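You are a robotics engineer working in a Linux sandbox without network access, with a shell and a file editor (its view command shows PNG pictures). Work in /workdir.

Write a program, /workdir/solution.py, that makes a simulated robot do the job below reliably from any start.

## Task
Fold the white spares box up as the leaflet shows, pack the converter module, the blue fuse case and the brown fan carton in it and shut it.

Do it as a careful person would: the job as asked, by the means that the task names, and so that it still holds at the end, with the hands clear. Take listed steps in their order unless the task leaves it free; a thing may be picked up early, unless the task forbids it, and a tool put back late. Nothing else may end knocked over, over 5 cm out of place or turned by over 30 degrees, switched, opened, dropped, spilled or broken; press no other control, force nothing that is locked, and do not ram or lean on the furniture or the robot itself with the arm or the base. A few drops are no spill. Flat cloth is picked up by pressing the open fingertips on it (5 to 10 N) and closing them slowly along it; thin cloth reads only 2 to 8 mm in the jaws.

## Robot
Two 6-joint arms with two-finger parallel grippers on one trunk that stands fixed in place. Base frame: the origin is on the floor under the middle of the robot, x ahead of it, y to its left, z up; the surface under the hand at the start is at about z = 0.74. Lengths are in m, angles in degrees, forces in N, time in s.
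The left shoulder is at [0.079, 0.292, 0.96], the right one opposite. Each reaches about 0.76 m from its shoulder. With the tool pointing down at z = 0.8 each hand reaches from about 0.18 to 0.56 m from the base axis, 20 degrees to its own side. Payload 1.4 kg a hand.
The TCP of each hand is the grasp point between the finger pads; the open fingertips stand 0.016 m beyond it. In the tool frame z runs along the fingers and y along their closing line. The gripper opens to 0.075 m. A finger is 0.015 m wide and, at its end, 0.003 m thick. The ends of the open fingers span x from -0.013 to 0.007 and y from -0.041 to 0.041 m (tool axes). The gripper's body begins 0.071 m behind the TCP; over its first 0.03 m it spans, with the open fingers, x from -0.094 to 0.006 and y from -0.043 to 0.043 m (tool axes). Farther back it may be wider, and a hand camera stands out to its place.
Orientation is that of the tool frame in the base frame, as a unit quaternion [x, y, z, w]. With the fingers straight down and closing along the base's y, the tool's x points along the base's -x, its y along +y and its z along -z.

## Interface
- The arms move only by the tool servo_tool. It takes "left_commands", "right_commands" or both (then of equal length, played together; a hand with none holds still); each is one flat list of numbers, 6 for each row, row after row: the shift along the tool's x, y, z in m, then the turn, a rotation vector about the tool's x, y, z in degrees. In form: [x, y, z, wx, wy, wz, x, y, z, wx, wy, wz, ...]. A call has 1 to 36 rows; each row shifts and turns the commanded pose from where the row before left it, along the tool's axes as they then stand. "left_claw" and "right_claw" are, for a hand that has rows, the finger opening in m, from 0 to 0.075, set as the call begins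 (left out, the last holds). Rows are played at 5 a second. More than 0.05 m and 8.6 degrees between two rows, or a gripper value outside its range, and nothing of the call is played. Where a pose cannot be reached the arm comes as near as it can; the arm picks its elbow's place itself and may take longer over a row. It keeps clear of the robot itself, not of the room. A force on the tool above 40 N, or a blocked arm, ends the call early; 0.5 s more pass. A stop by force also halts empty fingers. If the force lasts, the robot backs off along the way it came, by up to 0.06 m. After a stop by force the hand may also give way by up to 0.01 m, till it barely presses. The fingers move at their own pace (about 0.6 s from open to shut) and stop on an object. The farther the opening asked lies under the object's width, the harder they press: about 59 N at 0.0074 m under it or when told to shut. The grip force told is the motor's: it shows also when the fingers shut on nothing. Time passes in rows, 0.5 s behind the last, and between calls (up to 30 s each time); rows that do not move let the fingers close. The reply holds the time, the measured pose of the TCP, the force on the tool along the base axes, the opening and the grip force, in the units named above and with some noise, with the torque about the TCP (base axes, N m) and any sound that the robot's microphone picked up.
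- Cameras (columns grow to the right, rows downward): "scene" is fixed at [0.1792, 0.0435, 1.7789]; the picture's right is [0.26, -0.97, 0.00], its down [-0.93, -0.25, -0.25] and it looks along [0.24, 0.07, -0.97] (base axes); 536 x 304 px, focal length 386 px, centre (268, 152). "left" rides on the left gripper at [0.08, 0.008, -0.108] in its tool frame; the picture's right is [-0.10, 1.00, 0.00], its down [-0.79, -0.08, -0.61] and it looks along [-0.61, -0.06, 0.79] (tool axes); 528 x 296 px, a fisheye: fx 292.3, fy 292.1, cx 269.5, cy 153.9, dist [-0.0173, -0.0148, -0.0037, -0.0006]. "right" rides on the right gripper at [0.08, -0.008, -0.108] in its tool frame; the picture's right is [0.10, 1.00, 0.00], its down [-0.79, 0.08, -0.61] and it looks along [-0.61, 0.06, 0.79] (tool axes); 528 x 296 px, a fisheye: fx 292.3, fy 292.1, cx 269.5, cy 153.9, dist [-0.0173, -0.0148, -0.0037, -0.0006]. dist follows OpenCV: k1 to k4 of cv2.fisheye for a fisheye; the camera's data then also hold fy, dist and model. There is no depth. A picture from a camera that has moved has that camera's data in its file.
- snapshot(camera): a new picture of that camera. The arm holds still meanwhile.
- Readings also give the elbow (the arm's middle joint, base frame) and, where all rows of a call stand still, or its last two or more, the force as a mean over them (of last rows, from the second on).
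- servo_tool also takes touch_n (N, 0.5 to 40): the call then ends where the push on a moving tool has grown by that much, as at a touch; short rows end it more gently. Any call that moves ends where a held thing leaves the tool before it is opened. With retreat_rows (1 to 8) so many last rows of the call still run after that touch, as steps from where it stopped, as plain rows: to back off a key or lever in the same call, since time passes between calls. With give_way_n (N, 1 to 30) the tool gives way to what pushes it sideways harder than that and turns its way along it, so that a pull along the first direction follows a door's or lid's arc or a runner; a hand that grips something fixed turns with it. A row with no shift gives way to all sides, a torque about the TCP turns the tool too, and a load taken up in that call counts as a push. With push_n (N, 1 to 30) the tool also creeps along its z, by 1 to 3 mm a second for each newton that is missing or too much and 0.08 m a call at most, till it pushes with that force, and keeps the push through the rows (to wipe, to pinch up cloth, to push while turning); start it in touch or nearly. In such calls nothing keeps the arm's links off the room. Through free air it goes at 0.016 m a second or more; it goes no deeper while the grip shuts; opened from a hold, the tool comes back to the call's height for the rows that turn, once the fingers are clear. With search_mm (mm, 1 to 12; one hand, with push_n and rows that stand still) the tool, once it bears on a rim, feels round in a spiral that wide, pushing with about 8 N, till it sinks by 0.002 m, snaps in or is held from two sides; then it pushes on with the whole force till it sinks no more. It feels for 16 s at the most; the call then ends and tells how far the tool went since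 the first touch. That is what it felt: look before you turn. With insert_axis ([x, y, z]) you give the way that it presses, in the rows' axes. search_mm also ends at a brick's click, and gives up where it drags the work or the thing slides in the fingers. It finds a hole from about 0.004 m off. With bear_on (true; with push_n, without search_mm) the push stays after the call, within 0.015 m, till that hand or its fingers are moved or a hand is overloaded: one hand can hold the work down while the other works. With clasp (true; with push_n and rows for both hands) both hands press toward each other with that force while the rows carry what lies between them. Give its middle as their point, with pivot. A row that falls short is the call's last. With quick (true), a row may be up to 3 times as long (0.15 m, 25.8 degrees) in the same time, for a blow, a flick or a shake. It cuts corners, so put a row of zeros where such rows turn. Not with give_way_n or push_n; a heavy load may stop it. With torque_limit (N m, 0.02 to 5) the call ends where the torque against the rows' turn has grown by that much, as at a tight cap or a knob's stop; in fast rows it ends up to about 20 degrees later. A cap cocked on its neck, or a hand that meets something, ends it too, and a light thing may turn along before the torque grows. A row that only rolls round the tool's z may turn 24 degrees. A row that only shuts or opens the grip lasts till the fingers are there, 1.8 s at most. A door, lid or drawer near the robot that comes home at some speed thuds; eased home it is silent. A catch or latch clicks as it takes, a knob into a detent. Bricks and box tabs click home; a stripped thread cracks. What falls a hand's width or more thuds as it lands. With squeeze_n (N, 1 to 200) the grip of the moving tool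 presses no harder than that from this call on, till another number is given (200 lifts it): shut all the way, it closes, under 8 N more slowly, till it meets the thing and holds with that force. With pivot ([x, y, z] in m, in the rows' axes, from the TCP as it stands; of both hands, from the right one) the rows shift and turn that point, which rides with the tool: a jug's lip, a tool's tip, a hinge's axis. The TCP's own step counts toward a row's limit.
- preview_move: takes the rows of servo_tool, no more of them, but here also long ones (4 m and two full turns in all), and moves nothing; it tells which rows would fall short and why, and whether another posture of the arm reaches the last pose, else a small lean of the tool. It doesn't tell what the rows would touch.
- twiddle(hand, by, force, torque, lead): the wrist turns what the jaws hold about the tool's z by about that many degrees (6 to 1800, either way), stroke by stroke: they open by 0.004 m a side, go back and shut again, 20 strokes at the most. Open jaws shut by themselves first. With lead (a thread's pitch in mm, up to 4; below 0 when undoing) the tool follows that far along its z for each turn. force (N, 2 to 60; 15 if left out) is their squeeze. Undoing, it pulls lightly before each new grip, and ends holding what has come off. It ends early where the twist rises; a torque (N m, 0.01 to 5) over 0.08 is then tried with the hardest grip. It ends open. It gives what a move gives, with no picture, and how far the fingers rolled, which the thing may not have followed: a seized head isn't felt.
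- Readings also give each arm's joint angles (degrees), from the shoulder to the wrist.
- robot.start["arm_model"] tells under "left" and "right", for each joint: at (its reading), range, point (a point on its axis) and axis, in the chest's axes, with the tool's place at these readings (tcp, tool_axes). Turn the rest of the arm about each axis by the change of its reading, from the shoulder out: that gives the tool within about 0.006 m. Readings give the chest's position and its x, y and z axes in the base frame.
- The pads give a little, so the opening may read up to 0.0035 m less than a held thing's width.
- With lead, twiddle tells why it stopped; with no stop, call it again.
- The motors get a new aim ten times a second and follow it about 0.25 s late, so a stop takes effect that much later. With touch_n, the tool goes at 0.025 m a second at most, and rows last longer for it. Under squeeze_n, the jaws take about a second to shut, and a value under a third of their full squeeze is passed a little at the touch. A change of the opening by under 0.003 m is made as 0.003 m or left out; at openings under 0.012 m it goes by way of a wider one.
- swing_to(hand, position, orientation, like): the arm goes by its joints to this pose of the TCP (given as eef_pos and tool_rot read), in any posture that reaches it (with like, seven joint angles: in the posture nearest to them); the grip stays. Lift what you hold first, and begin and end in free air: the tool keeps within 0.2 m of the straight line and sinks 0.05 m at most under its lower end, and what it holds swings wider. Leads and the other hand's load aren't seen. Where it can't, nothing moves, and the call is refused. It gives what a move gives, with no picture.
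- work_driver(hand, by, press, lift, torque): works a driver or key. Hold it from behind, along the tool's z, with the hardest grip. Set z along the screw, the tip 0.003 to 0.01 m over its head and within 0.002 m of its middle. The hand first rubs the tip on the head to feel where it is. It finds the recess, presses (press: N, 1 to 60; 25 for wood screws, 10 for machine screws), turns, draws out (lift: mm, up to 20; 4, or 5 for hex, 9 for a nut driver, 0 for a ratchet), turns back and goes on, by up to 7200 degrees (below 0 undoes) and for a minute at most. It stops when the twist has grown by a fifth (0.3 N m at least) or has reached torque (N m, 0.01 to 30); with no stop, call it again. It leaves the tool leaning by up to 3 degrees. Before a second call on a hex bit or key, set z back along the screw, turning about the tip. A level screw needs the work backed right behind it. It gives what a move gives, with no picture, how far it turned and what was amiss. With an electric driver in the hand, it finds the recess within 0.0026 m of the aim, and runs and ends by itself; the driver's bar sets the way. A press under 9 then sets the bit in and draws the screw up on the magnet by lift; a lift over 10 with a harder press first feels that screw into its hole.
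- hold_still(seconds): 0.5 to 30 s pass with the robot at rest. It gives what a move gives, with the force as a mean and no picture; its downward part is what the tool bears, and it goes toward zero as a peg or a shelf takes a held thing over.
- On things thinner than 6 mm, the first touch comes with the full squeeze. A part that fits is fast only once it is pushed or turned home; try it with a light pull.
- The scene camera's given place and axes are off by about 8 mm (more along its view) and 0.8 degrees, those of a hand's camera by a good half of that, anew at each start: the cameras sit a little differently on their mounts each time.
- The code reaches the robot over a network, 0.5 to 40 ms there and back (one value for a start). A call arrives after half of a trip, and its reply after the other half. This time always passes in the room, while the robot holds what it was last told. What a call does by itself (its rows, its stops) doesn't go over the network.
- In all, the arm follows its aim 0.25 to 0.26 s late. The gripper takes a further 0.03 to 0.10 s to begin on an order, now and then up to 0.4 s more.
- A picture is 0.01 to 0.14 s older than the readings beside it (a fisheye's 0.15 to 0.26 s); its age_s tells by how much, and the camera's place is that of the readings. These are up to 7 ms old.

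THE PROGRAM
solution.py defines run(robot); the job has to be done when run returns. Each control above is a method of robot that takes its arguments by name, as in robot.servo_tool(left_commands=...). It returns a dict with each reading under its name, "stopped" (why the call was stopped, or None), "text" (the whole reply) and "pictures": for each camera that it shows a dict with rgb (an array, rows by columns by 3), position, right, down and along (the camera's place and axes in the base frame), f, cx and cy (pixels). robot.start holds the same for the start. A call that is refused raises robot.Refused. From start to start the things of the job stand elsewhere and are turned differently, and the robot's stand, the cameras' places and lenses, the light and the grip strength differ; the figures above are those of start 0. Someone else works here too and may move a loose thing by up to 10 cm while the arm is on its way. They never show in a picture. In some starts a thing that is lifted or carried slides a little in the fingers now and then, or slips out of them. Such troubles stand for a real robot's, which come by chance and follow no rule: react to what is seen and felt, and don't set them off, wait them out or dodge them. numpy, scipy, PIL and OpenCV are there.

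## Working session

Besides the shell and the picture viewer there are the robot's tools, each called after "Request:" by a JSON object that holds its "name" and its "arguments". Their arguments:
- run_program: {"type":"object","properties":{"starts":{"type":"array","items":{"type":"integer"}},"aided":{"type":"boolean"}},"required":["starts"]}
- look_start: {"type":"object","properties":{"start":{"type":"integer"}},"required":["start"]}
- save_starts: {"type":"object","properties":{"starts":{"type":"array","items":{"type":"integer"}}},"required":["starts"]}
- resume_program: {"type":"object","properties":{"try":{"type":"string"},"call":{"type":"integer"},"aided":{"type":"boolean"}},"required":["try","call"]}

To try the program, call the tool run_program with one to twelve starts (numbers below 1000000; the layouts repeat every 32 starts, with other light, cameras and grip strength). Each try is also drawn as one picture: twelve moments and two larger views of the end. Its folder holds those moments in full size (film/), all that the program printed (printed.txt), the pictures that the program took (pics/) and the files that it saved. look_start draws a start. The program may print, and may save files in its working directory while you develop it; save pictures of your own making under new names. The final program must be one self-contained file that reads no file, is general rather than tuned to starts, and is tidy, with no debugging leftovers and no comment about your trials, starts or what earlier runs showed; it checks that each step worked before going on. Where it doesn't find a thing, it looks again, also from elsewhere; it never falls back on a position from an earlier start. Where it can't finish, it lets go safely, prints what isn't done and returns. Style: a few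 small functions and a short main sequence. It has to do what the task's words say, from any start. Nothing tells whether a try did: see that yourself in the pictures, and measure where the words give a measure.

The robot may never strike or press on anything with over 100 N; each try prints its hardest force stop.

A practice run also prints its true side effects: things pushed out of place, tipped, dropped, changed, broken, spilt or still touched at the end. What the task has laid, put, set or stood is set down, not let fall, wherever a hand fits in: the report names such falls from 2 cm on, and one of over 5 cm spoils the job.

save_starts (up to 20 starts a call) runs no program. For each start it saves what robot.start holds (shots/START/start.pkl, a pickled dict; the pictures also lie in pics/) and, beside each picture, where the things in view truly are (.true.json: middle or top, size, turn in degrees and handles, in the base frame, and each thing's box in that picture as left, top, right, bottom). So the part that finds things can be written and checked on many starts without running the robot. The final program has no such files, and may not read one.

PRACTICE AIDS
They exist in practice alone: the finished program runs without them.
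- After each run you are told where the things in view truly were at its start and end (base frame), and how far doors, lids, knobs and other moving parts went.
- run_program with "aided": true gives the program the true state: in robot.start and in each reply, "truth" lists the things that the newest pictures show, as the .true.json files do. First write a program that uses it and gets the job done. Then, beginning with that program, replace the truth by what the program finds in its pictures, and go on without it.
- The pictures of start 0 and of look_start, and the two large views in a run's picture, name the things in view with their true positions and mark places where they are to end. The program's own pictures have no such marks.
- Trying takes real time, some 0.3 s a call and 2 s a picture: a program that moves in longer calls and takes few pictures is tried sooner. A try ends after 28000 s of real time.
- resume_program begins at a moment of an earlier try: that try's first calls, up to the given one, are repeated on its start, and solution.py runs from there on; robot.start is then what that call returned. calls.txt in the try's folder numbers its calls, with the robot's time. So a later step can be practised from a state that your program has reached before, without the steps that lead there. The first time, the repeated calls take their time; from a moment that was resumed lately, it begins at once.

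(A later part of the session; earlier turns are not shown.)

```bash
cd /workdir; ls src dev; wc -c src/*; cat solution.py; cat src/a_geo.py src/b_box.py src/bb_table.py
```

```text
dev:
__pycache__
act.py
base.py
bundle.py
cal.py
colfit.py
colfit2.py
colfit3.py
dry.py
ed.py
full.py
kin1.py
lg.py
lh.py
lib.py
lj.py
maps.py
mock.py
mont.py
ortho.py
plan.py
prim.py
rig.py
scan.py
show.py
sm.py
stiff.py
t2.py
t_ang.py
t_p.py
t_see.py
t_tr.py
tips.py
tt.py
wrap.py

src:
a_geo.py
b_box.py
bb_table.py
c_arm.py
d_rig.py
e_move.py
f_fold.py
g_front.py
h_pack.py
z_main.py
 5132 src/a_geo.py
 9901 src/b_box.py
 5921 src/bb_table.py
16108 src/c_arm.py
 8399 src/d_rig.py
 8402 src/e_move.py
 6410 src/f_fold.py
 5631 src/g_front.py
 5772 src/h_pack.py
 1400 src/z_main.py
73076 total
exec(open('/workdir/dev/wrap.py').read())
def main(robot):
    CHEAT[0]=1; rig=resumed(robot,('086_start18',596)); roll_front(rig); save(rig,'front'); steps(rig,5)
"""Fold the white spares box as its leaflet shows, pack the three spare parts in it and shut it.

Lengths are in mm and angles in degrees. The box frame lies on the table under the middle of the
box's floor, y toward the lid. A '+' in a panel's name means the +x side, away from the robot.
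"""
import contextlib
import itertools

import cv2
import numpy as np
from scipy.ndimage import map_coordinates
from scipy.optimize import least_squares, minimize
from scipy.spatial.transform import Rotation

TABLE = 740.0   # height of the table top
CARD = 3.0      # thickness of the card
TIP = 15.4      # from the TCP to the fingertips
OPEN = 75.0     # widest opening of the fingers
X, Y, Z = np.eye(3)


class Trouble(Exception):
    """A step that can't be finished."""


# ---------------------------------------------------------------- geometry

def sin(degrees):
    return np.sin(np.radians(degrees))


def cos(degrees):
    return np.cos(np.radians(degrees))


def bearing(v):
    return np.degrees(np.arctan2(v[1], v[0]))


def wrap(degrees):
    return (degrees + 180) % 360 - 180


def unit(v):
    return v / (np.linalg.norm(v, axis=-1, keepdims=True) + 1e-12)


def rot(axis, degrees):
    return cv2.Rodrigues(np.asarray(axis, float) * np.radians(degrees))[0]


def square(axes):
    """Rounded axes made exactly square."""
    return Rotation.from_matrix(axes).as_matrix()


def pose(position, axes=np.eye(3)):
    T = np.eye(4)
    T[:3, :3], T[:3, 3] = axes, position
    return T


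def inv(T):
    return pose(-T[:3, :3].T @ T[:3, 3], T[:3, :3].T)


def apply(T, points):
    return np.asarray(points, float) @ T[:3, :3].T + T[:3, 3]


def turn_about(point, axis, degrees):
    R = rot(axis, degrees)
    return pose(point - R @ point, R)


def from_vector(v):
    """A pose from its shift and its rotation vector."""
    return pose(v[:3], rot(v[3:6], 1))


def to_vector(T):
    return np.r_[T[:3, 3], np.degrees(Rotation.from_matrix(T[:3, :3]).as_rotvec())]


def on_table(x, y, yaw=0.0):
    return pose([x, y, TABLE], rot(Z, yaw))


def place_of(T):
    """x, y and yaw of a pose."""
    return np.array([T[0, 3], T[1, 3], bearing(T[:, 0])])


def raised(T, height):
    return pose([0, 0, height]) @ T


def pointing(camera, lean=0.0, toward=None):
    """Tool axes: the camera at that bearing, the fingers down but for a lean toward a bearing."""
    down = rot(Z, camera) @ np.diag([1.0, -1.0, -1.0])
    toward = camera + 180 if toward is None else toward
    return rot([sin(toward), -cos(toward), 0], lean) @ down


def tip_at(point, axes, tip=(0, 0, TIP)):
    """The pose of the TCP that has a point of the tool at a given place."""
    return pose(np.asarray(point, float) - axes @ tip, axes)


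# ---------------------------------------------------------------- pictures

class Picture:
    """A picture with the pose and the lens of its camera."""

    def __init__(self, data, camera=None, white=None):
        self.data = data
        axes = np.column_stack([data['right'], data['down'], data['along']])
        given = pose(np.array(data['position']) * 1000, square(axes))
        self.camera = given if camera is None else camera
        self.focal = np.array([data['f'], data.get('fy', data['f'])])
        self.centre = np.array([data['cx'], data['cy']])
        rgb = data['rgb'].astype(np.float32) + 1
        lowest = rgb.min(axis=2)
        self.white = np.median(rgb[lowest >= np.percentile(lowest, 96)], axis=0) if white is None else white
        self.rgb = rgb / self.white
        self.free = np.zeros(rgb.shape[:2], np.uint8)
        self.free[8:-8, 8:-8] = 1

    def cover(self, corners):
        """Take what a convex body hides out of the free part of the picture."""
        a, b = np.array(list(itertools.combinations(corners, 2))).transpose(1, 0, 2)
        hull = cv2.convexHull(self.project(np.linspace(a, b, 6)).reshape(-1, 2).astype(np.int32))
        cv2.fillConvexPoly(self.free, hull, 0)
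        cv2.polylines(self.free, [hull], True, 0, 5)

    def shows(self, pixels):
        return map_coordinates(self.free, [pixels[..., 1], pixels[..., 0]], order=0) > 0

    def project(self, points):
        P = apply(inv(self.camera), points)
        if self.data.get('model') == 'fisheye':
            r = np.hypot(P[..., 0], P[..., 1]) + 1e-9
            t = np.minimum(np.arctan2(r, P[..., 2]), 1.45)
            scale = t * np.polyval([*self.data['dist'][::-1], 1], t * t) / r
        else:
            scale = 1 / np.maximum(P[..., 2], 1.0)
        return P[..., :2] * scale[..., None] * self.focal + self.centre

    def colours(self, pixels):
        """Red, green and blue as parts of white; zero outside the picture."""
        at = [pixels[..., 1], pixels[..., 0]]
        return [map_coordinates(self.rgb[..., c], at, order=1) for c in range(3)]

    def kinds(self, blur):
        """A map of the picture: 1 on white card, -1 on wood, 0 on anything else."""
        r, _, b = np.moveaxis(self.rgb, 2, 0)
        card = (b > 0.72 * r) & (b > 0.42)
        wood = (b < 0.64 * r) & (r > 0.3)
        return cv2.GaussianBlur(card.astype(np.float32) - wood, (0, 0), blur)


# ---------------------------------------------------------------- the box and how it is seen

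def blank():
    """Each panel's parent and outline on the flat blank: anticlockwise, the crease first."""
    def band(y0, half0, y1, half1):
        return np.sign(y1 - y0) * np.array([(-half0, 0), (half0, 0), (half1, 0), (-half1, 0)]) + \
            np.outer([y0, y0, y1, y1], [0, 1])

    def mirrored(outline, sx, sy=1):
        outline = np.array(outline) * (sx, sy)
        return outline if sx * sy > 0 else np.roll(outline[::-1], 2, axis=0)

    side = [(101.5, 78.2), (101.5, -78.2), (155, -78.2), (155, 78.2)]
    ear = [(105, 78.2), (153, 78.2), (153, 118.7), (143, 138.8), (105, 138.8)]
    wing = [(97, 282.8), (97, 141), (108.4, 144.5), (121, 155), (131.8, 170.3), (142.6, 190.5), (142.6, 265)]
    panels = {'floor': (None, band(-81.5, 101.5, 81.5, 101.5)),
              'front': ('floor', band(-81.5, 102.7, -134.5, 102.7)),
              'top': ('front', band(-134.5, 99.2, -141.3, 99)),
              'inner': ('top', band(-141.3, 99, -193.3, 96.1)),
              'back': ('floor', band(81.5, 101.7, 134.7, 101.7)),
              'lid': ('back', band(134.7, 98, 287.5, 98)),
              'flap': ('lid', band(287.5, 93.3, 334.2, 81))}
    for sx, s in ((1, '+'), (-1, '-')):
        panels['side' + s] = ('floor', mirrored(side, sx))
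        panels['front ear' + s] = ('side' + s, mirrored(ear, sx, -1))
        panels['back ear' + s] = ('side' + s, mirrored(ear, sx))
        panels['wing' + s] = ('lid', mirrored(wing, sx))
    return panels


PANELS = blank()
NAMES = list(PANELS)
LOCKED = 89.5   # the angle of the creases that the front wall's tabs hold


def depth_in(outline, points):
    """How far points lie inside a convex anticlockwise outline."""
    inward = unit(np.roll(outline, -1, axis=0) - outline)[:, ::-1] * (-1, 1)
    return (points[..., :2] @ inward.T - (outline * inward).sum(1)).min(axis=-1)


def rim_points():
    """Points round both faces of all panels: place, outward direction, face (1: upper), own panel,
    and the panel across a crease or -1."""
    rows = []
    for k, (_, outline) in enumerate(PANELS.values()):
        for a, b in zip(outline, np.roll(outline, -1, axis=0)):
            count, along = int(np.linalg.norm(b - a) / 5), unit(b - a)
            rows += [(*(a + (b - a) * (i + 0.5) / count), CARD / 2, along[1], -along[0], 0, face, k)
                     for i in range(count) for face in (1, -1)]
    rows = np.array(rows)
    points, outward, face, owner = rows[:, :3], rows[:, 3:6], rows[:, 6], rows[:, 7].astype(int)
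    across = np.full(len(rows), -1)
    for k, (_, outline) in enumerate(PANELS.values()):
        across[depth_in(outline, points + outward) > 0] = k
    points[(points[:, 1] < -193) & (np.abs(np.abs(points[:, 0]) - 55.5) < 17.5), 1] -= 2.9   # the tabs
    points += np.where(across[:, None] < 0, np.outer(face, Z), outward) * CARD / 2
    return points, outward, face, owner, across


RIM, OUTWARD, FACE, OWNER, ACROSS = rim_points()


def folded(angles):
    """Each panel's pose, from the flat blank to the box frame."""
    poses = {'floor': np.eye(4)}
    for name in NAMES[1:]:
        parent, (a, b, *_) = PANELS[name]
        poses[name] = poses[parent] @ turn_about(np.r_[a, CARD / 2], np.r_[unit(b - a), 0], angles[name])
    return np.array(list(poses.values()))


def carried(poses, owner, points):
    return np.einsum('nij,nj->ni', poses[owner, :3, :3], points) + poses[owner, :3, 3]


class Edges:
    """The edges of white card that a camera should see against something darker or a brown cut edge."""

    def __init__(self, picture, frame, angles, leave_out=()):
        poses = frame @ folded(angles)
        eye = picture.camera[:3, 3]
        points = carried(poses, OWNER, RIM)
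        ray = unit(points - eye)
        outward = np.einsum('nij,nj->ni', poses[OWNER, :3, :3], OUTWARD)
        facing = -FACE * (ray * poses[OWNER, :3, 2]).sum(1)
        covered, backed = np.full((2, len(RIM)), -np.inf)
        for k, T in enumerate(poses):
            start, way = apply(inv(T), eye), (points - eye) @ T[:3, :3]
            t = (CARD / 2 - start[2]) / (way[:, 2] + 1e-9)
            depth = depth_in(PANELS[NAMES[k]][1], start + way * t[:, None])
            depth[(OWNER == k) | (ACROSS == k) | (t < 0)] = -np.inf
            covered = np.where(t < 0.995, np.maximum(covered, depth), covered)
            backed = np.where(t < 0.995, backed, np.maximum(backed, depth))
        cut = ACROSS < 0
        fold = ~cut & (FACE * (ray * poses[ACROSS, :3, 2]).sum(1) > 0.03)
        clear = (cut | fold) & (facing > 0.15) & (backed < -3.5)
        beside_cut = cut & ((ray * outward).sum(1) < -0.35) & ((facing > 0) | (backed > 0))
        keep = (clear | beside_cut) & (covered < -3.5) & ~np.isin(OWNER, leave_out)
        keep &= picture.shows(picture.project(points))
        self.owner, self.local, self.outward, self.clear = OWNER[keep], RIM[keep], OUTWARD[keep], clear[keep]
        self.darkward = np.where(beside_cut[:, None], np.outer(-FACE, Z), OUTWARD)[keep]

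    def points(self, frame, angles, out=0.0):
        return carried(frame @ folded(angles), self.owner, self.local + out * self.outward)

    def find(self, picture, frame, angles, reach):
        """Per edge point: whether a white edge is found within reach (pixels), where, its normal,
        and whether anything bright lies there at all."""
        poses = frame @ folded(angles)
        at, beside = (picture.project(carried(poses, self.owner, self.local + d))
                      for d in (0, np.cross(Z, self.outward)))
        normal = unit(beside - at)[:, ::-1] * (1, -1)
        beyond = picture.project(carried(poses, self.owner, self.local + self.darkward))
        normal *= np.sign(((beyond - at) * normal).sum(1))[:, None]
        steps = np.arange(-reach - 2.5, reach + 2.6, 0.5)
        pixels = at[:, None] + normal[:, None] * steps[:, None]
        r, _, b = picture.colours(pixels)
        paleness = b / (r + 1e-3)
        drop = b[:, 3:-7] - b[:, 7:-3]
        inner, outer = np.s_[:, 1:-9], np.s_[:, 9:-1]
        good = (paleness[inner] > 0.62) & (b[inner] > 0.25) & (drop > 0.07) & picture.shows(pixels)[outer]
        good &= (paleness[inner] > paleness[outer] + 0.12) | (b[outer] < 0.55 * b[inner])
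        score = good * np.minimum(drop, 0.2 + drop / 10) * np.exp(-0.5 * (steps[5:-5] / reach) ** 2)
        rows, best = np.arange(len(at)), score.argmax(1)
        near = np.abs(np.arange(drop.shape[1]) - best[:, None]) <= 3
        weight = near * np.maximum(drop - drop[rows, best, None] / 2, 1e-6)
        shift = (weight * steps[5:-5]).sum(1) / weight.sum(1)
        return good[rows, best], at + normal * shift[:, None], normal, r[:, len(steps) // 2] > 0.4


def search_place(picture, frame, angles, reach, swing, step, leave_out=()):
    """The pose within reach and swing of the given one where the box's outline fits the picture best."""
    edges = Edges(picture, frame, angles, leave_out)
    kinds = picture.kinds(2.0)
    pairs = np.array([edges.points(np.eye(4), angles, out * step)[edges.clear][::2] for out in (-0.7, 0.7)])
    line = np.arange(-reach, reach + 1, step)
    shifts = np.array(list(itertools.product(line, line, [0])))
    best = (-np.inf, frame)
    for yaw in np.arange(-swing, swing + 1, step / 2.5):
        turned = frame @ pose([0, 0, 0], rot(Z, yaw))
        pixels = picture.project(apply(turned, pairs) + shifts[:, None, None])
        seen = map_coordinates(kinds, [pixels[..., 1], pixels[..., 0]], order=0)
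        score = (np.minimum(seen[:, 0], -seen[:, 1]) + 0.3 * (seen[:, 0] - seen[:, 1])).sum(1)
        best = max(best, (score.max(), pose(shifts[score.argmax()]) @ turned), key=lambda b: b[0])
    return best[1]


def search_angle(picture, frame, angles, name, low, high):
    """The angle of one crease, from low to high, that the picture bears out best."""
    def evidence(angle):
        trial = {**angles, name: angle}
        found, _, _, bright = Edges(picture, frame, trial).find(picture, frame, trial, 2.5)
        return found.sum() - 0.6 * (bright & ~found).sum() - abs(angle - angles[name]) / 20
    return max(np.arange(low, high + 1, 2.5), key=evidence)


def branch(name):
    """The numbers of a panel and of all that hang on it."""
    return [NAMES.index(name)] + [k for child, (parent, _) in PANELS.items() if parent == name
                                  for k in branch(child)]


def fit_box(picture, frame, angles, reaches, leave_out=(), tilt=1.0):
    """Fit the box's pose and its folded creases to a picture.

    Gives the pose, the angles, the number of edge points that agree and their share of those expected.
    """
    free = [name for name in NAMES[1:] if angles[name] not in (0, LOCKED)]
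    spread = np.r_[12, 12, 5 * tilt, tilt, tilt, 4, [4] * len(free)]
    pivot = pose(apply(inv(frame), apply(picture.camera, [0, 0, 200])) * (1, 1, 0))

    def state(v):
        bent = {name: angles[name] + d for name, d in zip(free, v[6:])}
        return frame @ pivot @ from_vector(v) @ inv(pivot), {**angles, **bent}

    def misfit(v):
        off = ((picture.project(edges.points(*state(v))) - seen) * normal).sum(1)[found]
        return np.r_[off / (1 + reach / 5), v / spread]

    v = np.zeros(len(spread))
    for reach in reaches:
        edges = Edges(picture, *state(v), leave_out)
        found, seen, normal, bright = edges.find(picture, *state(v), reach)
        count = found.sum()

        def loss(z):
            rho = np.array([z, np.ones_like(z), np.zeros_like(z)])
            rho[:, :count] = np.log1p(2 * z[:count]) / 2, 1 / (1 + 2 * z[:count]), 0 * z[:count]
            return rho
        v = least_squares(misfit, v, loss=loss, x_scale=spread, max_nfev=5).x
    agree = int((np.abs(misfit(v)[:count]) < 1).sum())
    return *state(v), agree, agree / max(1, (found | bright).sum())




# ---------------------------------------------------------------- the table and the parts on it

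def grid(xs, ys, z):
    """Points over a level plane, x along the columns."""
    x, y = np.meshgrid(xs, ys)
    return np.dstack([x, y, np.full(x.shape, float(z))])


class Table:
    """Where the table top is free, where its near edge lies and where the leaflet begins."""
    XS, YS = np.arange(100, 900, 5), np.arange(-600, 800, 5)

    def __init__(self, pictures, frame):
        cells = grid(self.XS, self.YS, TABLE)
        wood, card = np.zeros((2, *cells.shape[:2]))
        for picture in pictures:
            r, g, b = picture.colours(picture.project(cells))
            wood += (b < 0.64 * r) & (b > 0.25 * r) & (np.abs(g - 0.7 * r) < 0.11 * r) & (r > 0.3)
            card += (b > 0.75 * r) & (b > 0.5)
        on_blank = np.any([depth_in(outline, apply(inv(frame), cells)) > -12 for _, outline in PANELS.values()], axis=0)
        top = cv2.morphologyEx(((wood > card) | on_blank).astype(np.uint8), cv2.MORPH_OPEN, np.ones((7, 7)))
        labels = cv2.connectedComponents(top)[1]
        top = (labels == labels[on_blank][0]).astype(np.uint8)
        top = cv2.morphologyEx(top, cv2.MORPH_CLOSE, np.ones((23, 23)), borderValue=0)
        self.inland = 5 * cv2.distanceTransform(top, cv2.DIST_L2, 3)
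        rows = top[(self.YS > -200) & (self.YS < 600)]
        self.edge = np.percentile(self.XS[rows.argmax(axis=1)][rows.any(axis=1)], 35)
        leaflet = (card > wood) & ~on_blank & (cells[..., 0] > self.edge + 250) & (np.abs(cells[..., 1] - 300) < 300)
        leaflet = cv2.morphologyEx(leaflet.astype(np.uint8), cv2.MORPH_OPEN, np.ones((13, 9)))
        self.far = cells[leaflet > 0][:, 0].min(initial=900)

    def bears(self, point):
        """Whether a finger can be set on the table at a point."""
        inland = self.inland[np.abs(self.YS - point[1]).argmin(), np.abs(self.XS - point[0]).argmin()]
        return inland > 20 and self.edge + 20 < point[0] < self.far - 30


class Part:
    """One of the things to pack, known by the look of its top face."""

    def __init__(self, name, size, face, marks, colour):
        self.name, self.size, self.colour, self.pose = name, np.array(size), colour, None
        self.reach, self.symmetry = np.array(face) / 2 + 5, 90 if size[0] == size[1] else 180
        canvas = np.full((400, 400, 3), WOOD, np.float32)
        for (x, y, length, width, ring), shade in marks:
            centre, half = np.array([200 + 4 * x, 200 + 4 * y], int), np.array([2 * length, 2 * width])
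            if ring:
                cv2.circle(canvas, centre, int(half[0]), shade, 6 * ring)
            else:
                cv2.rectangle(canvas, centre - half, centre + half, shade, -1)
        self.canvas = np.log(cv2.GaussianBlur(canvas, (0, 0), 4))

    def template(self, step):
        """Points over the top face, and its colours there."""
        points = grid(*(np.arange(-(r // step), r // step + 1) * step for r in self.reach), self.size[2])
        pixels = (200 + 4 * points).astype(int)
        return points, self.canvas[pixels[..., 1], pixels[..., 0]]

    def find(self, picture, middle, reach):
        """Look for the part within reach of a place; tells whether it is there."""
        def seen(points):
            return np.log(np.dstack(picture.colours(picture.project(points))) + 0.05)

        def likeness(v):
            return cv2.matchTemplate(seen(apply(on_table(*v), points)), colours, cv2.TM_CCOEFF_NORMED)[0, 0]

        points, colours = self.template(2)
        line = np.arange(-reach - 50, reach + 50, 2)
        area, best = grid(line, line, self.size[2]), (0, None)
        for yaw in range(0, 360, 12):
            places = apply(on_table(*middle[:2], yaw), area)
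            there = seen(places)
            scores = cv2.matchTemplate(there, colours, cv2.TM_CCOEFF_NORMED)
            centres = tuple(slice(n // 2, n // 2 + m) for n, m in zip(points.shape, scores.shape))
            scores *= self.colour(*np.moveaxis(np.exp(there), 2, 0))[centres]
            k = np.unravel_index(scores.argmax(), scores.shape)
            best = max(best, (scores[k], [*places[centres][k][:2], yaw]), key=lambda b: b[0])
        if best[0] < 0.4:
            return False
        points, colours = self.template(1)
        fit = minimize(lambda v: -likeness(v), best[1], method='Nelder-Mead', options={
            'initial_simplex': best[1] + 4 * np.eye(4, 3, -1), 'xatol': 0.2, 'fatol': 0.01})
        if -fit.fun > 0.6:
            x, y, yaw = fit.x
            before = 0 if self.pose is None else place_of(self.pose)[2]
            self.pose = on_table(x, y, yaw - self.symmetry * round((yaw - before) / self.symmetry))
        return -fit.fun > 0.6


def share(mask, size):
    """How much of a square round each cell is set."""
    return cv2.blur(mask.astype(np.float32), (size, size))


WOOD = (0.66, 0.47, 0.3)


def spare_parts():
    white, ink = (1.0, 1.0, 1.05), (0.27, 0.22, 0.2)
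    return [Part('converter module', (76, 44, 18), (52, 28),
                 [((0, 0, 70, 46, 0), (0.45, 0.45, 0.4)), ((0, 0, 58, 33, 0), (0.58, 0.58, 0.58)),
                  ((0, 0, 44, 16, 0), white), ((0, 0, 38, 4, 0), (0.65, 0.65, 0.65))],
                 lambda r, g, b: (share((g > 1.3 * r) & (g > 1.3 * b), 45) > 0.01) & (share(b > 0.8 * r, 13) > 0.8)),
            Part('blue fuse case', (70, 45, 19), (58, 33),
                 [((0, 0, 70, 45, 0), (0.18, 0.33, 0.78)), ((0, 0, 54, 22, 0), white),
                  ((0, 0, 48, 5, 0), (0.65, 0.65, 0.65))],
                 lambda r, g, b: share(b > 1.8 * r, 35) > 0.12),
            Part('brown fan carton', (50, 50, 18), (44, 44),
                 [((0, 0, 48, 48, 0), (0.82, 0.63, 0.41)), ((0, 9.5, 21, 21, 1), ink),
                  ((0, -12.25, 39, 6, 0), (0.55, 0.43, 0.3))],
                 lambda r, g, b: share((b < 0.75 * r) & (g < 0.9 * r) & (r > 0.25), 25) > 0.85)]
```

```bash
cd /workdir; cat src/c_arm.py src/d_rig.py
```

```text
# ---------------------------------------------------------------- arms and hands

JOINTS = [0, 1, 3, 4, 5, 6]                            # of the seven readings, those that move
STIFFNESS = np.array([80, 80, 80, 10, 10, 10]) * 17.45   # of the joints, N mm for each degree
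MOST_GIVE = 115                                        # of the tool under a push, mm
MOST_TRIM = np.array([5, 5, 4, 20, 20, 8])
FINGERTIP = np.array([0, 0, TIP])
SEEN_TIPS = np.array([[7.2, -38.6, 12], [7.2, 38.6, 12]])   # ends of the open fingers as a camera sees them
FINGER = np.array([(7, 0, 14), (7, 2, 14), (-7, 0, 14), (7, 0, -58), (7, 22, -50), (-20, 32, -62),
                   (-55, 0, -40), (-55, 20, -45)])
PALM = np.array(list(itertools.product((7, -60), (-48, 48), (-66, -80))))
BULK = np.array([*itertools.product((-94, 6), (-43, 43), (-71, -101)),
                 *itertools.product((62, 100), (-25, 25), (-95, -128))])   # corners of gripper and camera


class Arm:
    """The kinematics of an arm."""

    def __init__(self, model, chest):
        self.home = np.array(model['at'])[JOINTS]
        self.limits = np.array(model['range'])[JOINTS].T
        self.points = apply(chest, 1000 * np.array(model['point'])[JOINTS])
        self.axes = unit(np.array(model['axis'])[JOINTS]) @ chest[:3, :3].T
        self.tool = chest @ pose(1000 * np.array(model['tcp']), square(np.transpose(model['tool_axes'])))

    def chain(self, joints):
        """The pose of the TCP, and each joint's place and axis."""
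        T, points, axes = np.eye(4), [], []
        for point, axis, angle in zip(self.points, self.axes, joints - self.home):
            points.append(apply(T, point))
            axes.append(T[:3, :3] @ axis)
            T = T @ turn_about(point, axis, angle)
        return T @ self.tool, np.array(points), np.array(axes)

    def forward(self, joints):
        return self.chain(joints)[0]

    def torques(self, joints, point, force):
        """What each joint gives to a force at a point of the tool."""
        T, points, axes = self.chain(joints)
        return np.cross(axes, apply(T, point) - points) @ force

    def inverse(self, goal, joints, offsets, lever=200):
        """The joint angles for a pose, found from the given ones, and by how much they miss it.

        A miss in orientation counts as the way that the end of the lever goes.
        """
        for _ in range(50):
            T, points, axes = self.chain(joints)
            error = np.r_[goal[:3, 3] - T[:3, 3], lever * cv2.Rodrigues(goal[:3, :3] @ T[:3, :3].T)[0].ravel()]
            J, miss = np.radians(np.hstack([np.cross(axes, T[:3, 3] - points), lever * axes])), np.linalg.norm(error)
            for _ in range(2):
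                step = np.linalg.solve(J @ J.T + (0.01 + miss / 12) * np.eye(6), J @ error)
                allowed = np.clip(joints + step, *(self.limits + offsets))
                J[(allowed == joints) & (step != 0)] = 0
            before, joints = joints, allowed
            if np.abs(joints - before).max() < 0.02:
                break
        return joints, miss


class Hand:
    """An arm with its gripper and camera. Poses are true ones; commands are in the terms of the readings."""

    def __init__(self, rig, name, start):
        self.rig, self.name = rig, name
        self.arm = Arm(start['arm_model'][name],
                       pose(1000 * np.array(start['chest position']), np.transpose(start['chest axes'])))
        self.offsets, self.trim = np.zeros((2, 6))
        self.command = self.reading
        self.mount = inv(self.reading) @ Picture(start['pictures'][name]).camera
        self.white, self.holding, self.adrift = None, False, False

    def read(self, what):
        return np.array(self.rig.readings[f'{self.name}_{what}'])

    @property
    def reading(self):
        return pose(1000 * self.read('eef_pos'), Rotation.from_quat(self.read('tool_rot')).as_matrix())

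    @property
    def joints(self):
        return self.read('joint angles')[JOINTS] + self.offsets

    @property
    def pose(self):
        return self.arm.forward(self.joints) @ inv(self.arm.forward(self.joints - self.offsets)) @ self.reading

    @property
    def gap(self):
        return 1000 * float(self.read('finger_gap'))

    @property
    def laden(self):
        return self.gap > 20 and self.read('grasp_force') > 8

    def radial(self, point):
        """The bearing of a point from the shoulder."""
        return bearing(point[:2] - self.arm.points[0, :2])

    def distance(self, points):
        """How far points lie from the shoulder, seen from above."""
        return np.linalg.norm((points - self.arm.points[0])[..., :2], axis=-1)

    def posture(self, goal):
        """The joint angles for any pose, and by how much they miss it."""
        heading = self.radial(goal[:3, 3]) * self.arm.axes[0, 2]
        roll = wrap(self.radial(goal[:3, 3]) + 180 - bearing(goal[:, 0])) * self.arm.axes[0, 2]
        seed = np.clip(np.r_[heading, 25, 85, 60, 90, roll], *self.arm.limits)
        return self.arm.inverse(goal, seed, self.offsets)

    def ease(self, poses):
        """How well the arm runs through these poses: above 0 if clear of joint limits, table and trunk."""
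        joints, scores = self.posture(poses[0])[0], [20]
        for T in poses:
            joints, miss = self.arm.inverse(T, joints, self.offsets)
            if miss > 1:
                return -miss
            bulk, wrist = np.vstack([apply(T, BULK), T[:3, 3]]), self.arm.chain(joints)[1][3:5]
            scores += [np.abs(self.arm.limits + self.offsets - joints).min() - 2, (joints[2] - self.offsets[2]) / 2,
                       bulk[:-1, 2].min() - TABLE - 15, wrist[:, 2].min() - TABLE - 60,
                       off_trunk(bulk) - 35, off_trunk(wrist) - 70,
                       self.distance(bulk).min() - 110]
        return min(scores)

    def choose(self, options, poses_of):
        """The easiest of some options, the earlier ones preferred, or None if the arm can do none."""
        best, best_score = None, -np.inf
        for rank, option in enumerate(options):
            handicap = 8 * rank / len(options)
            if best_score >= 20 - handicap:
                break
            ease = self.ease(poses_of(option))
            if ease > 0 and ease - handicap > best_score:
                best, best_score = option, ease - handicap
        return best

    def lead(self, goal, force, point):
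        """How far the soft joints' commands must lead a pose for a point of the tool to push with a force."""
        joints = self.arm.inverse(goal, self.joints, self.offsets)[0]
        give = self.arm.torques(joints, point, force) / STIFFNESS
        return give / max(1, np.linalg.norm((self.arm.forward(joints + give) - goal)[:3, 3]) / MOST_GIVE)

    def aim(self, goal, press=0.0, point=FINGERTIP):
        """The command that brings the arm to a pose while a point of the tool presses down."""
        joints = self.arm.inverse(goal, self.joints, self.offsets)[0]
        return self.arm.forward(joints - self.offsets + self.trim + self.lead(goal, -press * Z, point))

    def play(self, commands, gap=None, squeeze=200, still=0, step=30, turn=7):
        """Run through commands in rows; tells whether the last was reached without a stop."""
        way = [self.command]
        for T in commands:
            move = to_vector(inv(way[-1]) @ T)
            count = int(max(np.linalg.norm(move[:3]) / step, np.linalg.norm(move[3:]) / turn)) + 1
            way += [way[-1] @ from_vector(move * (i + 1) / count) for i in range(count)]
        way += way[-1:] * still
        grip = {} if gap is None else {f'{self.name}_claw': float(np.clip(gap, 0, OPEN)) / 1000, 'squeeze_n': squeeze}
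        for first in range(0, len(way) - 1, 36):
            part = way[first:first + 37]
            rows = [to_vector(inv(a) @ b) * [1e-3, 1e-3, 1e-3, 1, 1, 1] for a, b in zip(part, part[1:])]
            self.command = part[-1]
            if not self.rig.act('servo_tool', **{f'{self.name}_commands': np.ravel(rows).tolist()}, **grip):
                return False
        return True

    def go(self, *goals, press=0.0, **how):
        return self.play([self.aim(T, press) for T in goals], **how)

    def learn(self, goal, gain=0.7):
        """Trim the joints' commands by what the arm lags behind a pose."""
        lag = self.arm.inverse(goal, self.joints, self.offsets)[0] - self.joints
        self.trim = np.clip(self.trim + gain * lag, -MOST_TRIM, MOST_TRIM)

    def settle(self, goal, within=1.5, **how):
        """Go to a pose in free air and make up for friction and sag."""
        self.go(goal, **how)
        for _ in range(4):
            if np.linalg.norm(apply(self.pose - goal, FINGERTIP)) > within:
                self.learn(goal)
                self.go(goal)

    def lift(self, height, **how):
        """Stop pressing and go straight up."""
        self.holding, self.trim = False, np.zeros(6)
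        self.go(self.pose, raised(self.pose, height), step=20, **how)

    def travel(self, goal, gap=None, over=None):
        """Go anywhere, by way of a height over the table: if none is given, one that clears the box."""
        def high(joints):
            T = self.arm.forward(joints)
            T = raised(T, max(0, TABLE + (over or self.rig.height() + 55) - T[2, 3]))
            joints, miss = self.arm.inverse(T, joints, self.offsets)
            return joints if miss < 1 else self.arm.inverse(T, joints, self.offsets, 40)[0]

        if self.holding:
            self.lift(30)
        self.trim = np.zeros(6)
        last = self.posture(goal)[0]
        for _ in range(3):
            start, end = high(self.joints), high(last)
            way = [*map(high, np.linspace(start, end, int(np.abs(end - start).max() / 12) + 2)), last]
            if self.play([self.arm.forward(j - self.offsets) for j in way], gap, still=2, step=45, turn=8):
                return self.realign()
            self.lift(40)
        raise Trouble(f"the {self.name} hand can't get to where it is needed")

    def realign(self):
        """A stop leaves the robot's own aim only roughly known; a move to an absolute pose sets it anew."""
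        if self.adrift:
            with contextlib.suppress(self.rig.robot.Refused):
                self.adrift = not self.rig.act(
                    'swing_to', hand=self.name, position=(self.command[:3, 3] / 1000).tolist(),
                    orientation=Rotation.from_matrix(self.command[:3, :3]).as_quat().tolist(),
                    like=self.read('joint angles').tolist())
                self.rig.wait(0.5)

    def park(self):
        """Draw the hand back to its own side."""
        side = np.sign(self.arm.points[0, 1])
        rest = pose([260, 460 * side, TABLE + 260], pointing(180 + 40 * side))
        if np.linalg.norm(self.pose[:3, 3] - rest[:3, 3]) > 50:
            self.travel(rest, OPEN)

    def view(self, target, around=0.0, distance=320.0):
        """Point the camera at a place from about that far, and from so far round from the arm's own side."""
        def at(option):
            further, lean, swing = option
            axes = pointing(self.radial(target) + 180 + around * swing, lean)
            return [tip_at(target, axes, apply(self.mount, [0, 0, distance + further]))]

        def clear(option):
            tcp = at(option)[0][:3, 3]
            return tcp[2] > TABLE + self.rig.height(tcp) + 40

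        option = self.choose([*filter(clear, itertools.product((0, 50, 110, 180), (0, -12, 12, 24), (1, 0.5)))], at)
        if option:
            self.travel(*at(option), None if self.laden else OPEN)
        return option is not None

    def photo(self):
        """A picture of the hand's camera, the gripper's own parts taken out of it."""
        data = self.rig.call('snapshot', camera=self.name)['pictures'][self.name]
        picture = Picture(data, self.pose @ self.mount, self.white)
        for side in (1, -1):
            picture.cover(apply(self.pose, (FINGER + [0, self.gap / 2, 0]) * [1, side, 1]))
        picture.cover(apply(self.pose, PALM))
        return picture

    def press_on(self, grip, press, gap=0.0, lookout=None):
        """Set the fingers on the box in a pose given in its frame, and keep them pressed there."""
        self.travel(self.rig.frame @ (raised(grip, 85) if lookout is None else lookout), OPEN)
        on = self.rig.look(self) @ grip
        self.go(raised(on, 60))
        self.settle(raised(on, 10), gap=gap)
        self.go(on, press=3, step=5)
        self.holding = self.go(on, press=press)


def off_trunk(points):
    """The least distance of some points from the beam that carries the shoulders."""
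    return np.hypot(np.maximum(points[:, 0] - 167, 0), np.maximum(points[:, 2] - 860, 0)).min()


class Section:
    """Moves of a hand in an upright plane across the box, the fingers closing in that plane.

    A way point is (inward, up, gap, tilt[, press]): the place of one fingertip from the origin, the
    opening, the tilt of the gripper's body toward the inside, and a force downward.
    """

    def __init__(self, hand, origin, outward, camera, lean=0.0, finger='inner'):
        self.hand, self.origin, self.frame = hand, np.r_[origin, 0], hand.rig.frame
        self.out = rot(Z, outward) @ X
        self.axes = pointing(camera, lean)
        self.sign = -np.sign(self.axes[:, 1] @ self.out) * (1 if finger == 'inner' else -1)
        self.corner, self.last = 6.5 * np.sign(lean), None

    def tip(self, gap):
        return np.array([self.corner, self.sign * gap / 2, TIP])

    def pose(self, inward, up, gap, tilt, *_):
        axes = rot(np.cross(self.out, Z), tilt) @ self.axes
        return self.frame @ tip_at(self.origin - inward * self.out + up * Z, axes, self.tip(gap))

    def hover(self, *point):
        """Come to a way point over the box and look where the box is."""
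        self.hand.travel(self.pose(*point), gap=point[2])
        self.frame, self.last = self.hand.rig.look(self.hand), point

    def review(self, point, *creases):
        """Draw back to a way point and look what has become of some creases."""
        hand, rig = self.hand, self.hand.rig
        hand.travel(self.pose(*point), OPEN)
        if not rig.see(hand.photo(), creases):
            rig.inspect(hand, *creases, sideways=True)

    def go(self, *way, **how):
        self.last = way[-1][:4]
        return self.hand.play([self.hand.aim(self.pose(*w), sum(w[4:]), self.tip(w[2])) for w in way], **how)

    def settle(self, point, **how):
        self.hand.settle(self.pose(*point), **how)
        self.last = point

    def swing(self, crease, radius, last, gap, tilt):
        """Push a panel up round its crease to an angle, square to its face and only as hard as it takes."""
        hand, free, force, before = self.hand, self.hand.trim, 2.0, 0.0
        for _ in range(50):
            tip = apply(inv(self.frame) @ hand.pose, self.tip(hand.gap)) - self.origin
            angle = bearing((tip @ self.out + crease[0], tip[2] - crease[1]))
            if angle >= last:
                return
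            force, before = np.clip(force + (before + 4 - angle) / 5, 1, 13), angle
            ahead = min(angle + 8, last + 3)
            point = (crease[0] - radius * cos(ahead), crease[1] + radius * sin(ahead), gap, tilt)
            push = force * self.frame[:3, :3] @ (cos(ahead) * Z - sin(ahead) * self.out)
            hand.trim = free + hand.lead(self.pose(*point), push, self.tip(gap))
            self.go(point, gap=gap)

    def follow(self, *way, step=9, again=0):
        """Go through way points in short steps, making up after each for what the arm lags behind."""
        for point in way:
            start, end = np.array(self.last), np.array(point)
            count = int(np.abs((end - start) * [1, 1, 0.7, 1.5]).max() / step) + 1
            for part in [*np.linspace(0, 1, count + 1)[1:], *[1] * again]:
                w = start + (end - start) * part
                if self.go(w, gap=w[2] if abs(end[2] - start[2]) > 1 else None):
                    self.hand.learn(self.pose(*w))


# ---------------------------------------------------------------- the robot and what it knows

class Rig:
    """Both hands, and the box as it was last seen."""

    def __init__(self, robot):
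        self.robot, self.readings = robot, robot.start
        self.left, self.right = self.hands = [Hand(self, name, robot.start) for name in ('left', 'right')]
        self.frame, self.angles = on_table(430, 190), dict.fromkeys(NAMES[1:], 0.0)
        self.parts, self.table, self.picture = spare_parts(), None, None
        self.clicks = 0   # heard so far
        self.loose = []   # panels whose angles are too uncertain to find the box by

    def call(self, tool, **arguments):
        reply = getattr(self.robot, tool)(**arguments)
        if 'clock' in reply:
            self.readings = reply
        self.clicks += reply.get('heard', '').count('click')
        return reply

    def act(self, tool, **arguments):
        """Move or wait; tells whether that ran to its end.

        A stop takes the push off both hands: a hand that holds the box down takes it up again.
        """
        reply = self.call(tool, **arguments)
        if not reply['stopped'] and not any('out of reach' in key for key in reply):
            return True
        held = [(hand, hand.command) for hand in self.hands if hand.holding]
        for hand in self.hands:
            hand.command, hand.holding, hand.adrift = hand.reading, False, True
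        for hand, command in held:
            hand.holding = hand.play([command])
        return False

    def wait(self, seconds):
        return self.act('hold_still', seconds=seconds)

    def scene(self):
        return Picture(self.call('snapshot', camera='scene')['pictures']['scene'])

    def other(self, hand):
        return self.left if hand is self.right else self.right

    def hand_for(self, point):
        """The right hand, or the left for a point that is too far from it; the other makes room."""
        hand = self.right if self.right.distance(point) < max(620, self.left.distance(point) + 50) else self.left
        self.other(hand).park()
        return hand

    def height(self, point=None):
        """How high the box stands over the table, all of it or the part of it near a point."""
        rim = carried(folded(self.angles), OWNER, RIM)
        if point is not None:
            rim = rim[np.linalg.norm((apply(self.frame, rim) - point)[:, :2], axis=1) < 130]
        return rim[:, 2].max(initial=45)

    def see(self, picture, creases=(), tilt=1.0):
        """Find the box in a picture, and the angles of creases (name, least, most) that were just worked."""
        unsure = self.loose + [k for name, _, _ in creases for k in branch(name)]
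        level = on_table(*place_of(self.frame))
        for reach, swing, step in ((0, 0, 0), (30, 8, 5), (130, 28, 10)):
            frame = search_place(picture, level, self.angles, reach, swing, step, unsure) if reach else level
            frame, angles, count, share = fit_box(picture, frame, self.angles, (16, 11, 7, 4, 2.5), unsure, tilt)
            for name, least, most in creases:
                angles[name] = search_angle(picture, frame, angles, name, least, most)
            if creases:
                frame, angles, count, share = fit_box(picture, frame, angles, (4, 2.5), self.loose, tilt)
            if count >= 55 and share >= 0.65:
                self.frame, self.angles, self.picture = frame, angles, picture
                return True
        return False

    def inspect(self, hand, *creases, at=(0, 20, 0), sideways=False):
        """Find the box and the angles of creases from a place that shows it whole; from others if need be."""
        if not self.other(hand).holding:
            self.other(hand).park()
        views = [(0, 310), (-60, 340), (60, 340), (0, 420)]
        for around, distance in views[1:] + views[:1] if sideways else views:
            if hand.view(apply(self.frame, at), around, distance) and self.see(hand.photo(), creases):
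                return self.frame
        raise Trouble('the box is not to be seen')

    def look(self, hand):
        """Find the box from where a hand is, or else from farther off; the hand keeps its place over the box."""
        stance, inspected = inv(self.frame) @ hand.pose, False
        for _ in range(3):
            if not self.see(hand.photo()) and not inspected:
                inspected = self.inspect(hand) is not None
            elif np.linalg.norm(self.frame[:3] @ stance[:, 3] - hand.pose[:3, 3]) < 30:
                break
            hand.travel(self.frame @ stance)
        return self.frame


def find_blank(rig):
    """Find the flat blank anywhere in the scene picture; the picture is given back."""
    picture = rig.scene()
    frame = search_place(picture, on_table(430, 190), rig.angles, 224, 180, 16)
    frame = search_place(picture, frame, rig.angles, 20, 8, 5)
    picture.blank, _, count, _ = fit_box(picture, frame, rig.angles, (5, 3, 2))
    rig.frame = on_table(*place_of(picture.blank))
    return picture if count >= 130 else None


def align_camera(hand, pictures):
    """Shift the camera's mount so that the fingertips are expected where they show."""
    brightest = np.max([picture.rgb.max(axis=2) for picture in pictures], axis=0)
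    lens = Picture(pictures[0].data, hand.mount)
    ends = []
    for column, row in lens.project(SEEN_TIPS).astype(int) - 32:
        patch = cv2.resize(brightest[row:row + 72, column:column + 64], None, fx=4, fy=4)
        dark, bright = np.percentile(patch, (3, 60))
        count, labels = cv2.connectedComponents((patch < dark + 0.45 * (bright - dark)).astype(np.uint8))
        rows, columns = np.nonzero(labels == 1 + np.bincount(labels[-1], minlength=count + 1)[1:].argmax())
        end = np.array([columns[rows < rows.min() + 8].mean() + 0.5, rows.min()])
        ends.append(end / 4 - 0.5 + (column, row))
    shift = least_squares(lambda v: (lens.project(SEEN_TIPS + v) - ends).ravel(), np.zeros(3)).x
    hand.mount = pose(-shift) @ hand.mount


def calibrate(rig, hand, doubt):
    """Find an arm's joint offsets from pictures of the flat blank, whose place is known to within doubt."""
    def misfit(v):
        box = on_table(*known + v[6:])
        errors = [to_vector(inv(box @ camera @ inv(hand.mount)) @ hand.arm.forward(joints + v[:6]))
                  for joints, camera in views]
        return np.r_[np.ravel(errors * np.array([1, 1, 1, 3, 3, 3])) / 2, v[:6] / 3, v[6:] / doubt]

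    def solve():
        v = least_squares(misfit, np.r_[hand.offsets, 0, 0, 0], loss='soft_l1').x
        hand.offsets, rig.frame = v[:6], on_table(*known + v[6:])

    known, views, pictures = place_of(rig.frame), [], []
    for around, distance in ((0, 360), (60, 270), (-60, 270), (0, 240), (30, 330), (-30, 330), (0, 420)):
        target = rig.frame[:3, 3] - rot(Z, hand.radial(rig.frame[:3, 3])) @ X * 50
        if len(views) < 4 and hand.view(target, around, distance):
            picture = hand.photo()
            if rig.see(picture, tilt=1.5 if views else 5.0):
                pictures.append(picture)
                views.append((hand.joints - hand.offsets, inv(rig.frame) @ picture.camera))
                solve()
    if len(views) < 3:
        raise Trouble(f'the {hand.name} camera does not find the blank')
    hand.white = np.median([picture.white for picture in pictures], axis=0)
    align_camera(hand, pictures)
    solve()
    for picture, (_, camera) in zip(pictures, views):
        picture.camera = rig.frame @ camera
    return pictures


PART_SPOTS = np.array([(380, -90, TABLE), (580, -90, TABLE), (580, -270, TABLE), (360, -280, TABLE)])


def survey(rig):
    """Find the blank, the table's bounds and the parts, and learn how the arms truly stand."""
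    for hand in rig.hands:
        hand.park()
    scene = find_blank(rig) or find_blank(rig)
    pictures = calibrate(rig, rig.left, (15, 15, 1))
    rig.left.park()
    pictures += calibrate(rig, rig.right, (6, 6, 0.6))
    if scene:
        scene.camera = rig.frame @ inv(scene.blank) @ scene.camera
        pictures.append(scene)
    for spot in PART_SPOTS:
        if rig.right.view(spot):
            pictures.append(rig.right.photo())
            for part in rig.parts:
                if part.pose is None:
                    part.find(pictures[-1], spot, 260)
    rig.right.park()
    rig.table = Table(pictures, rig.frame)
```

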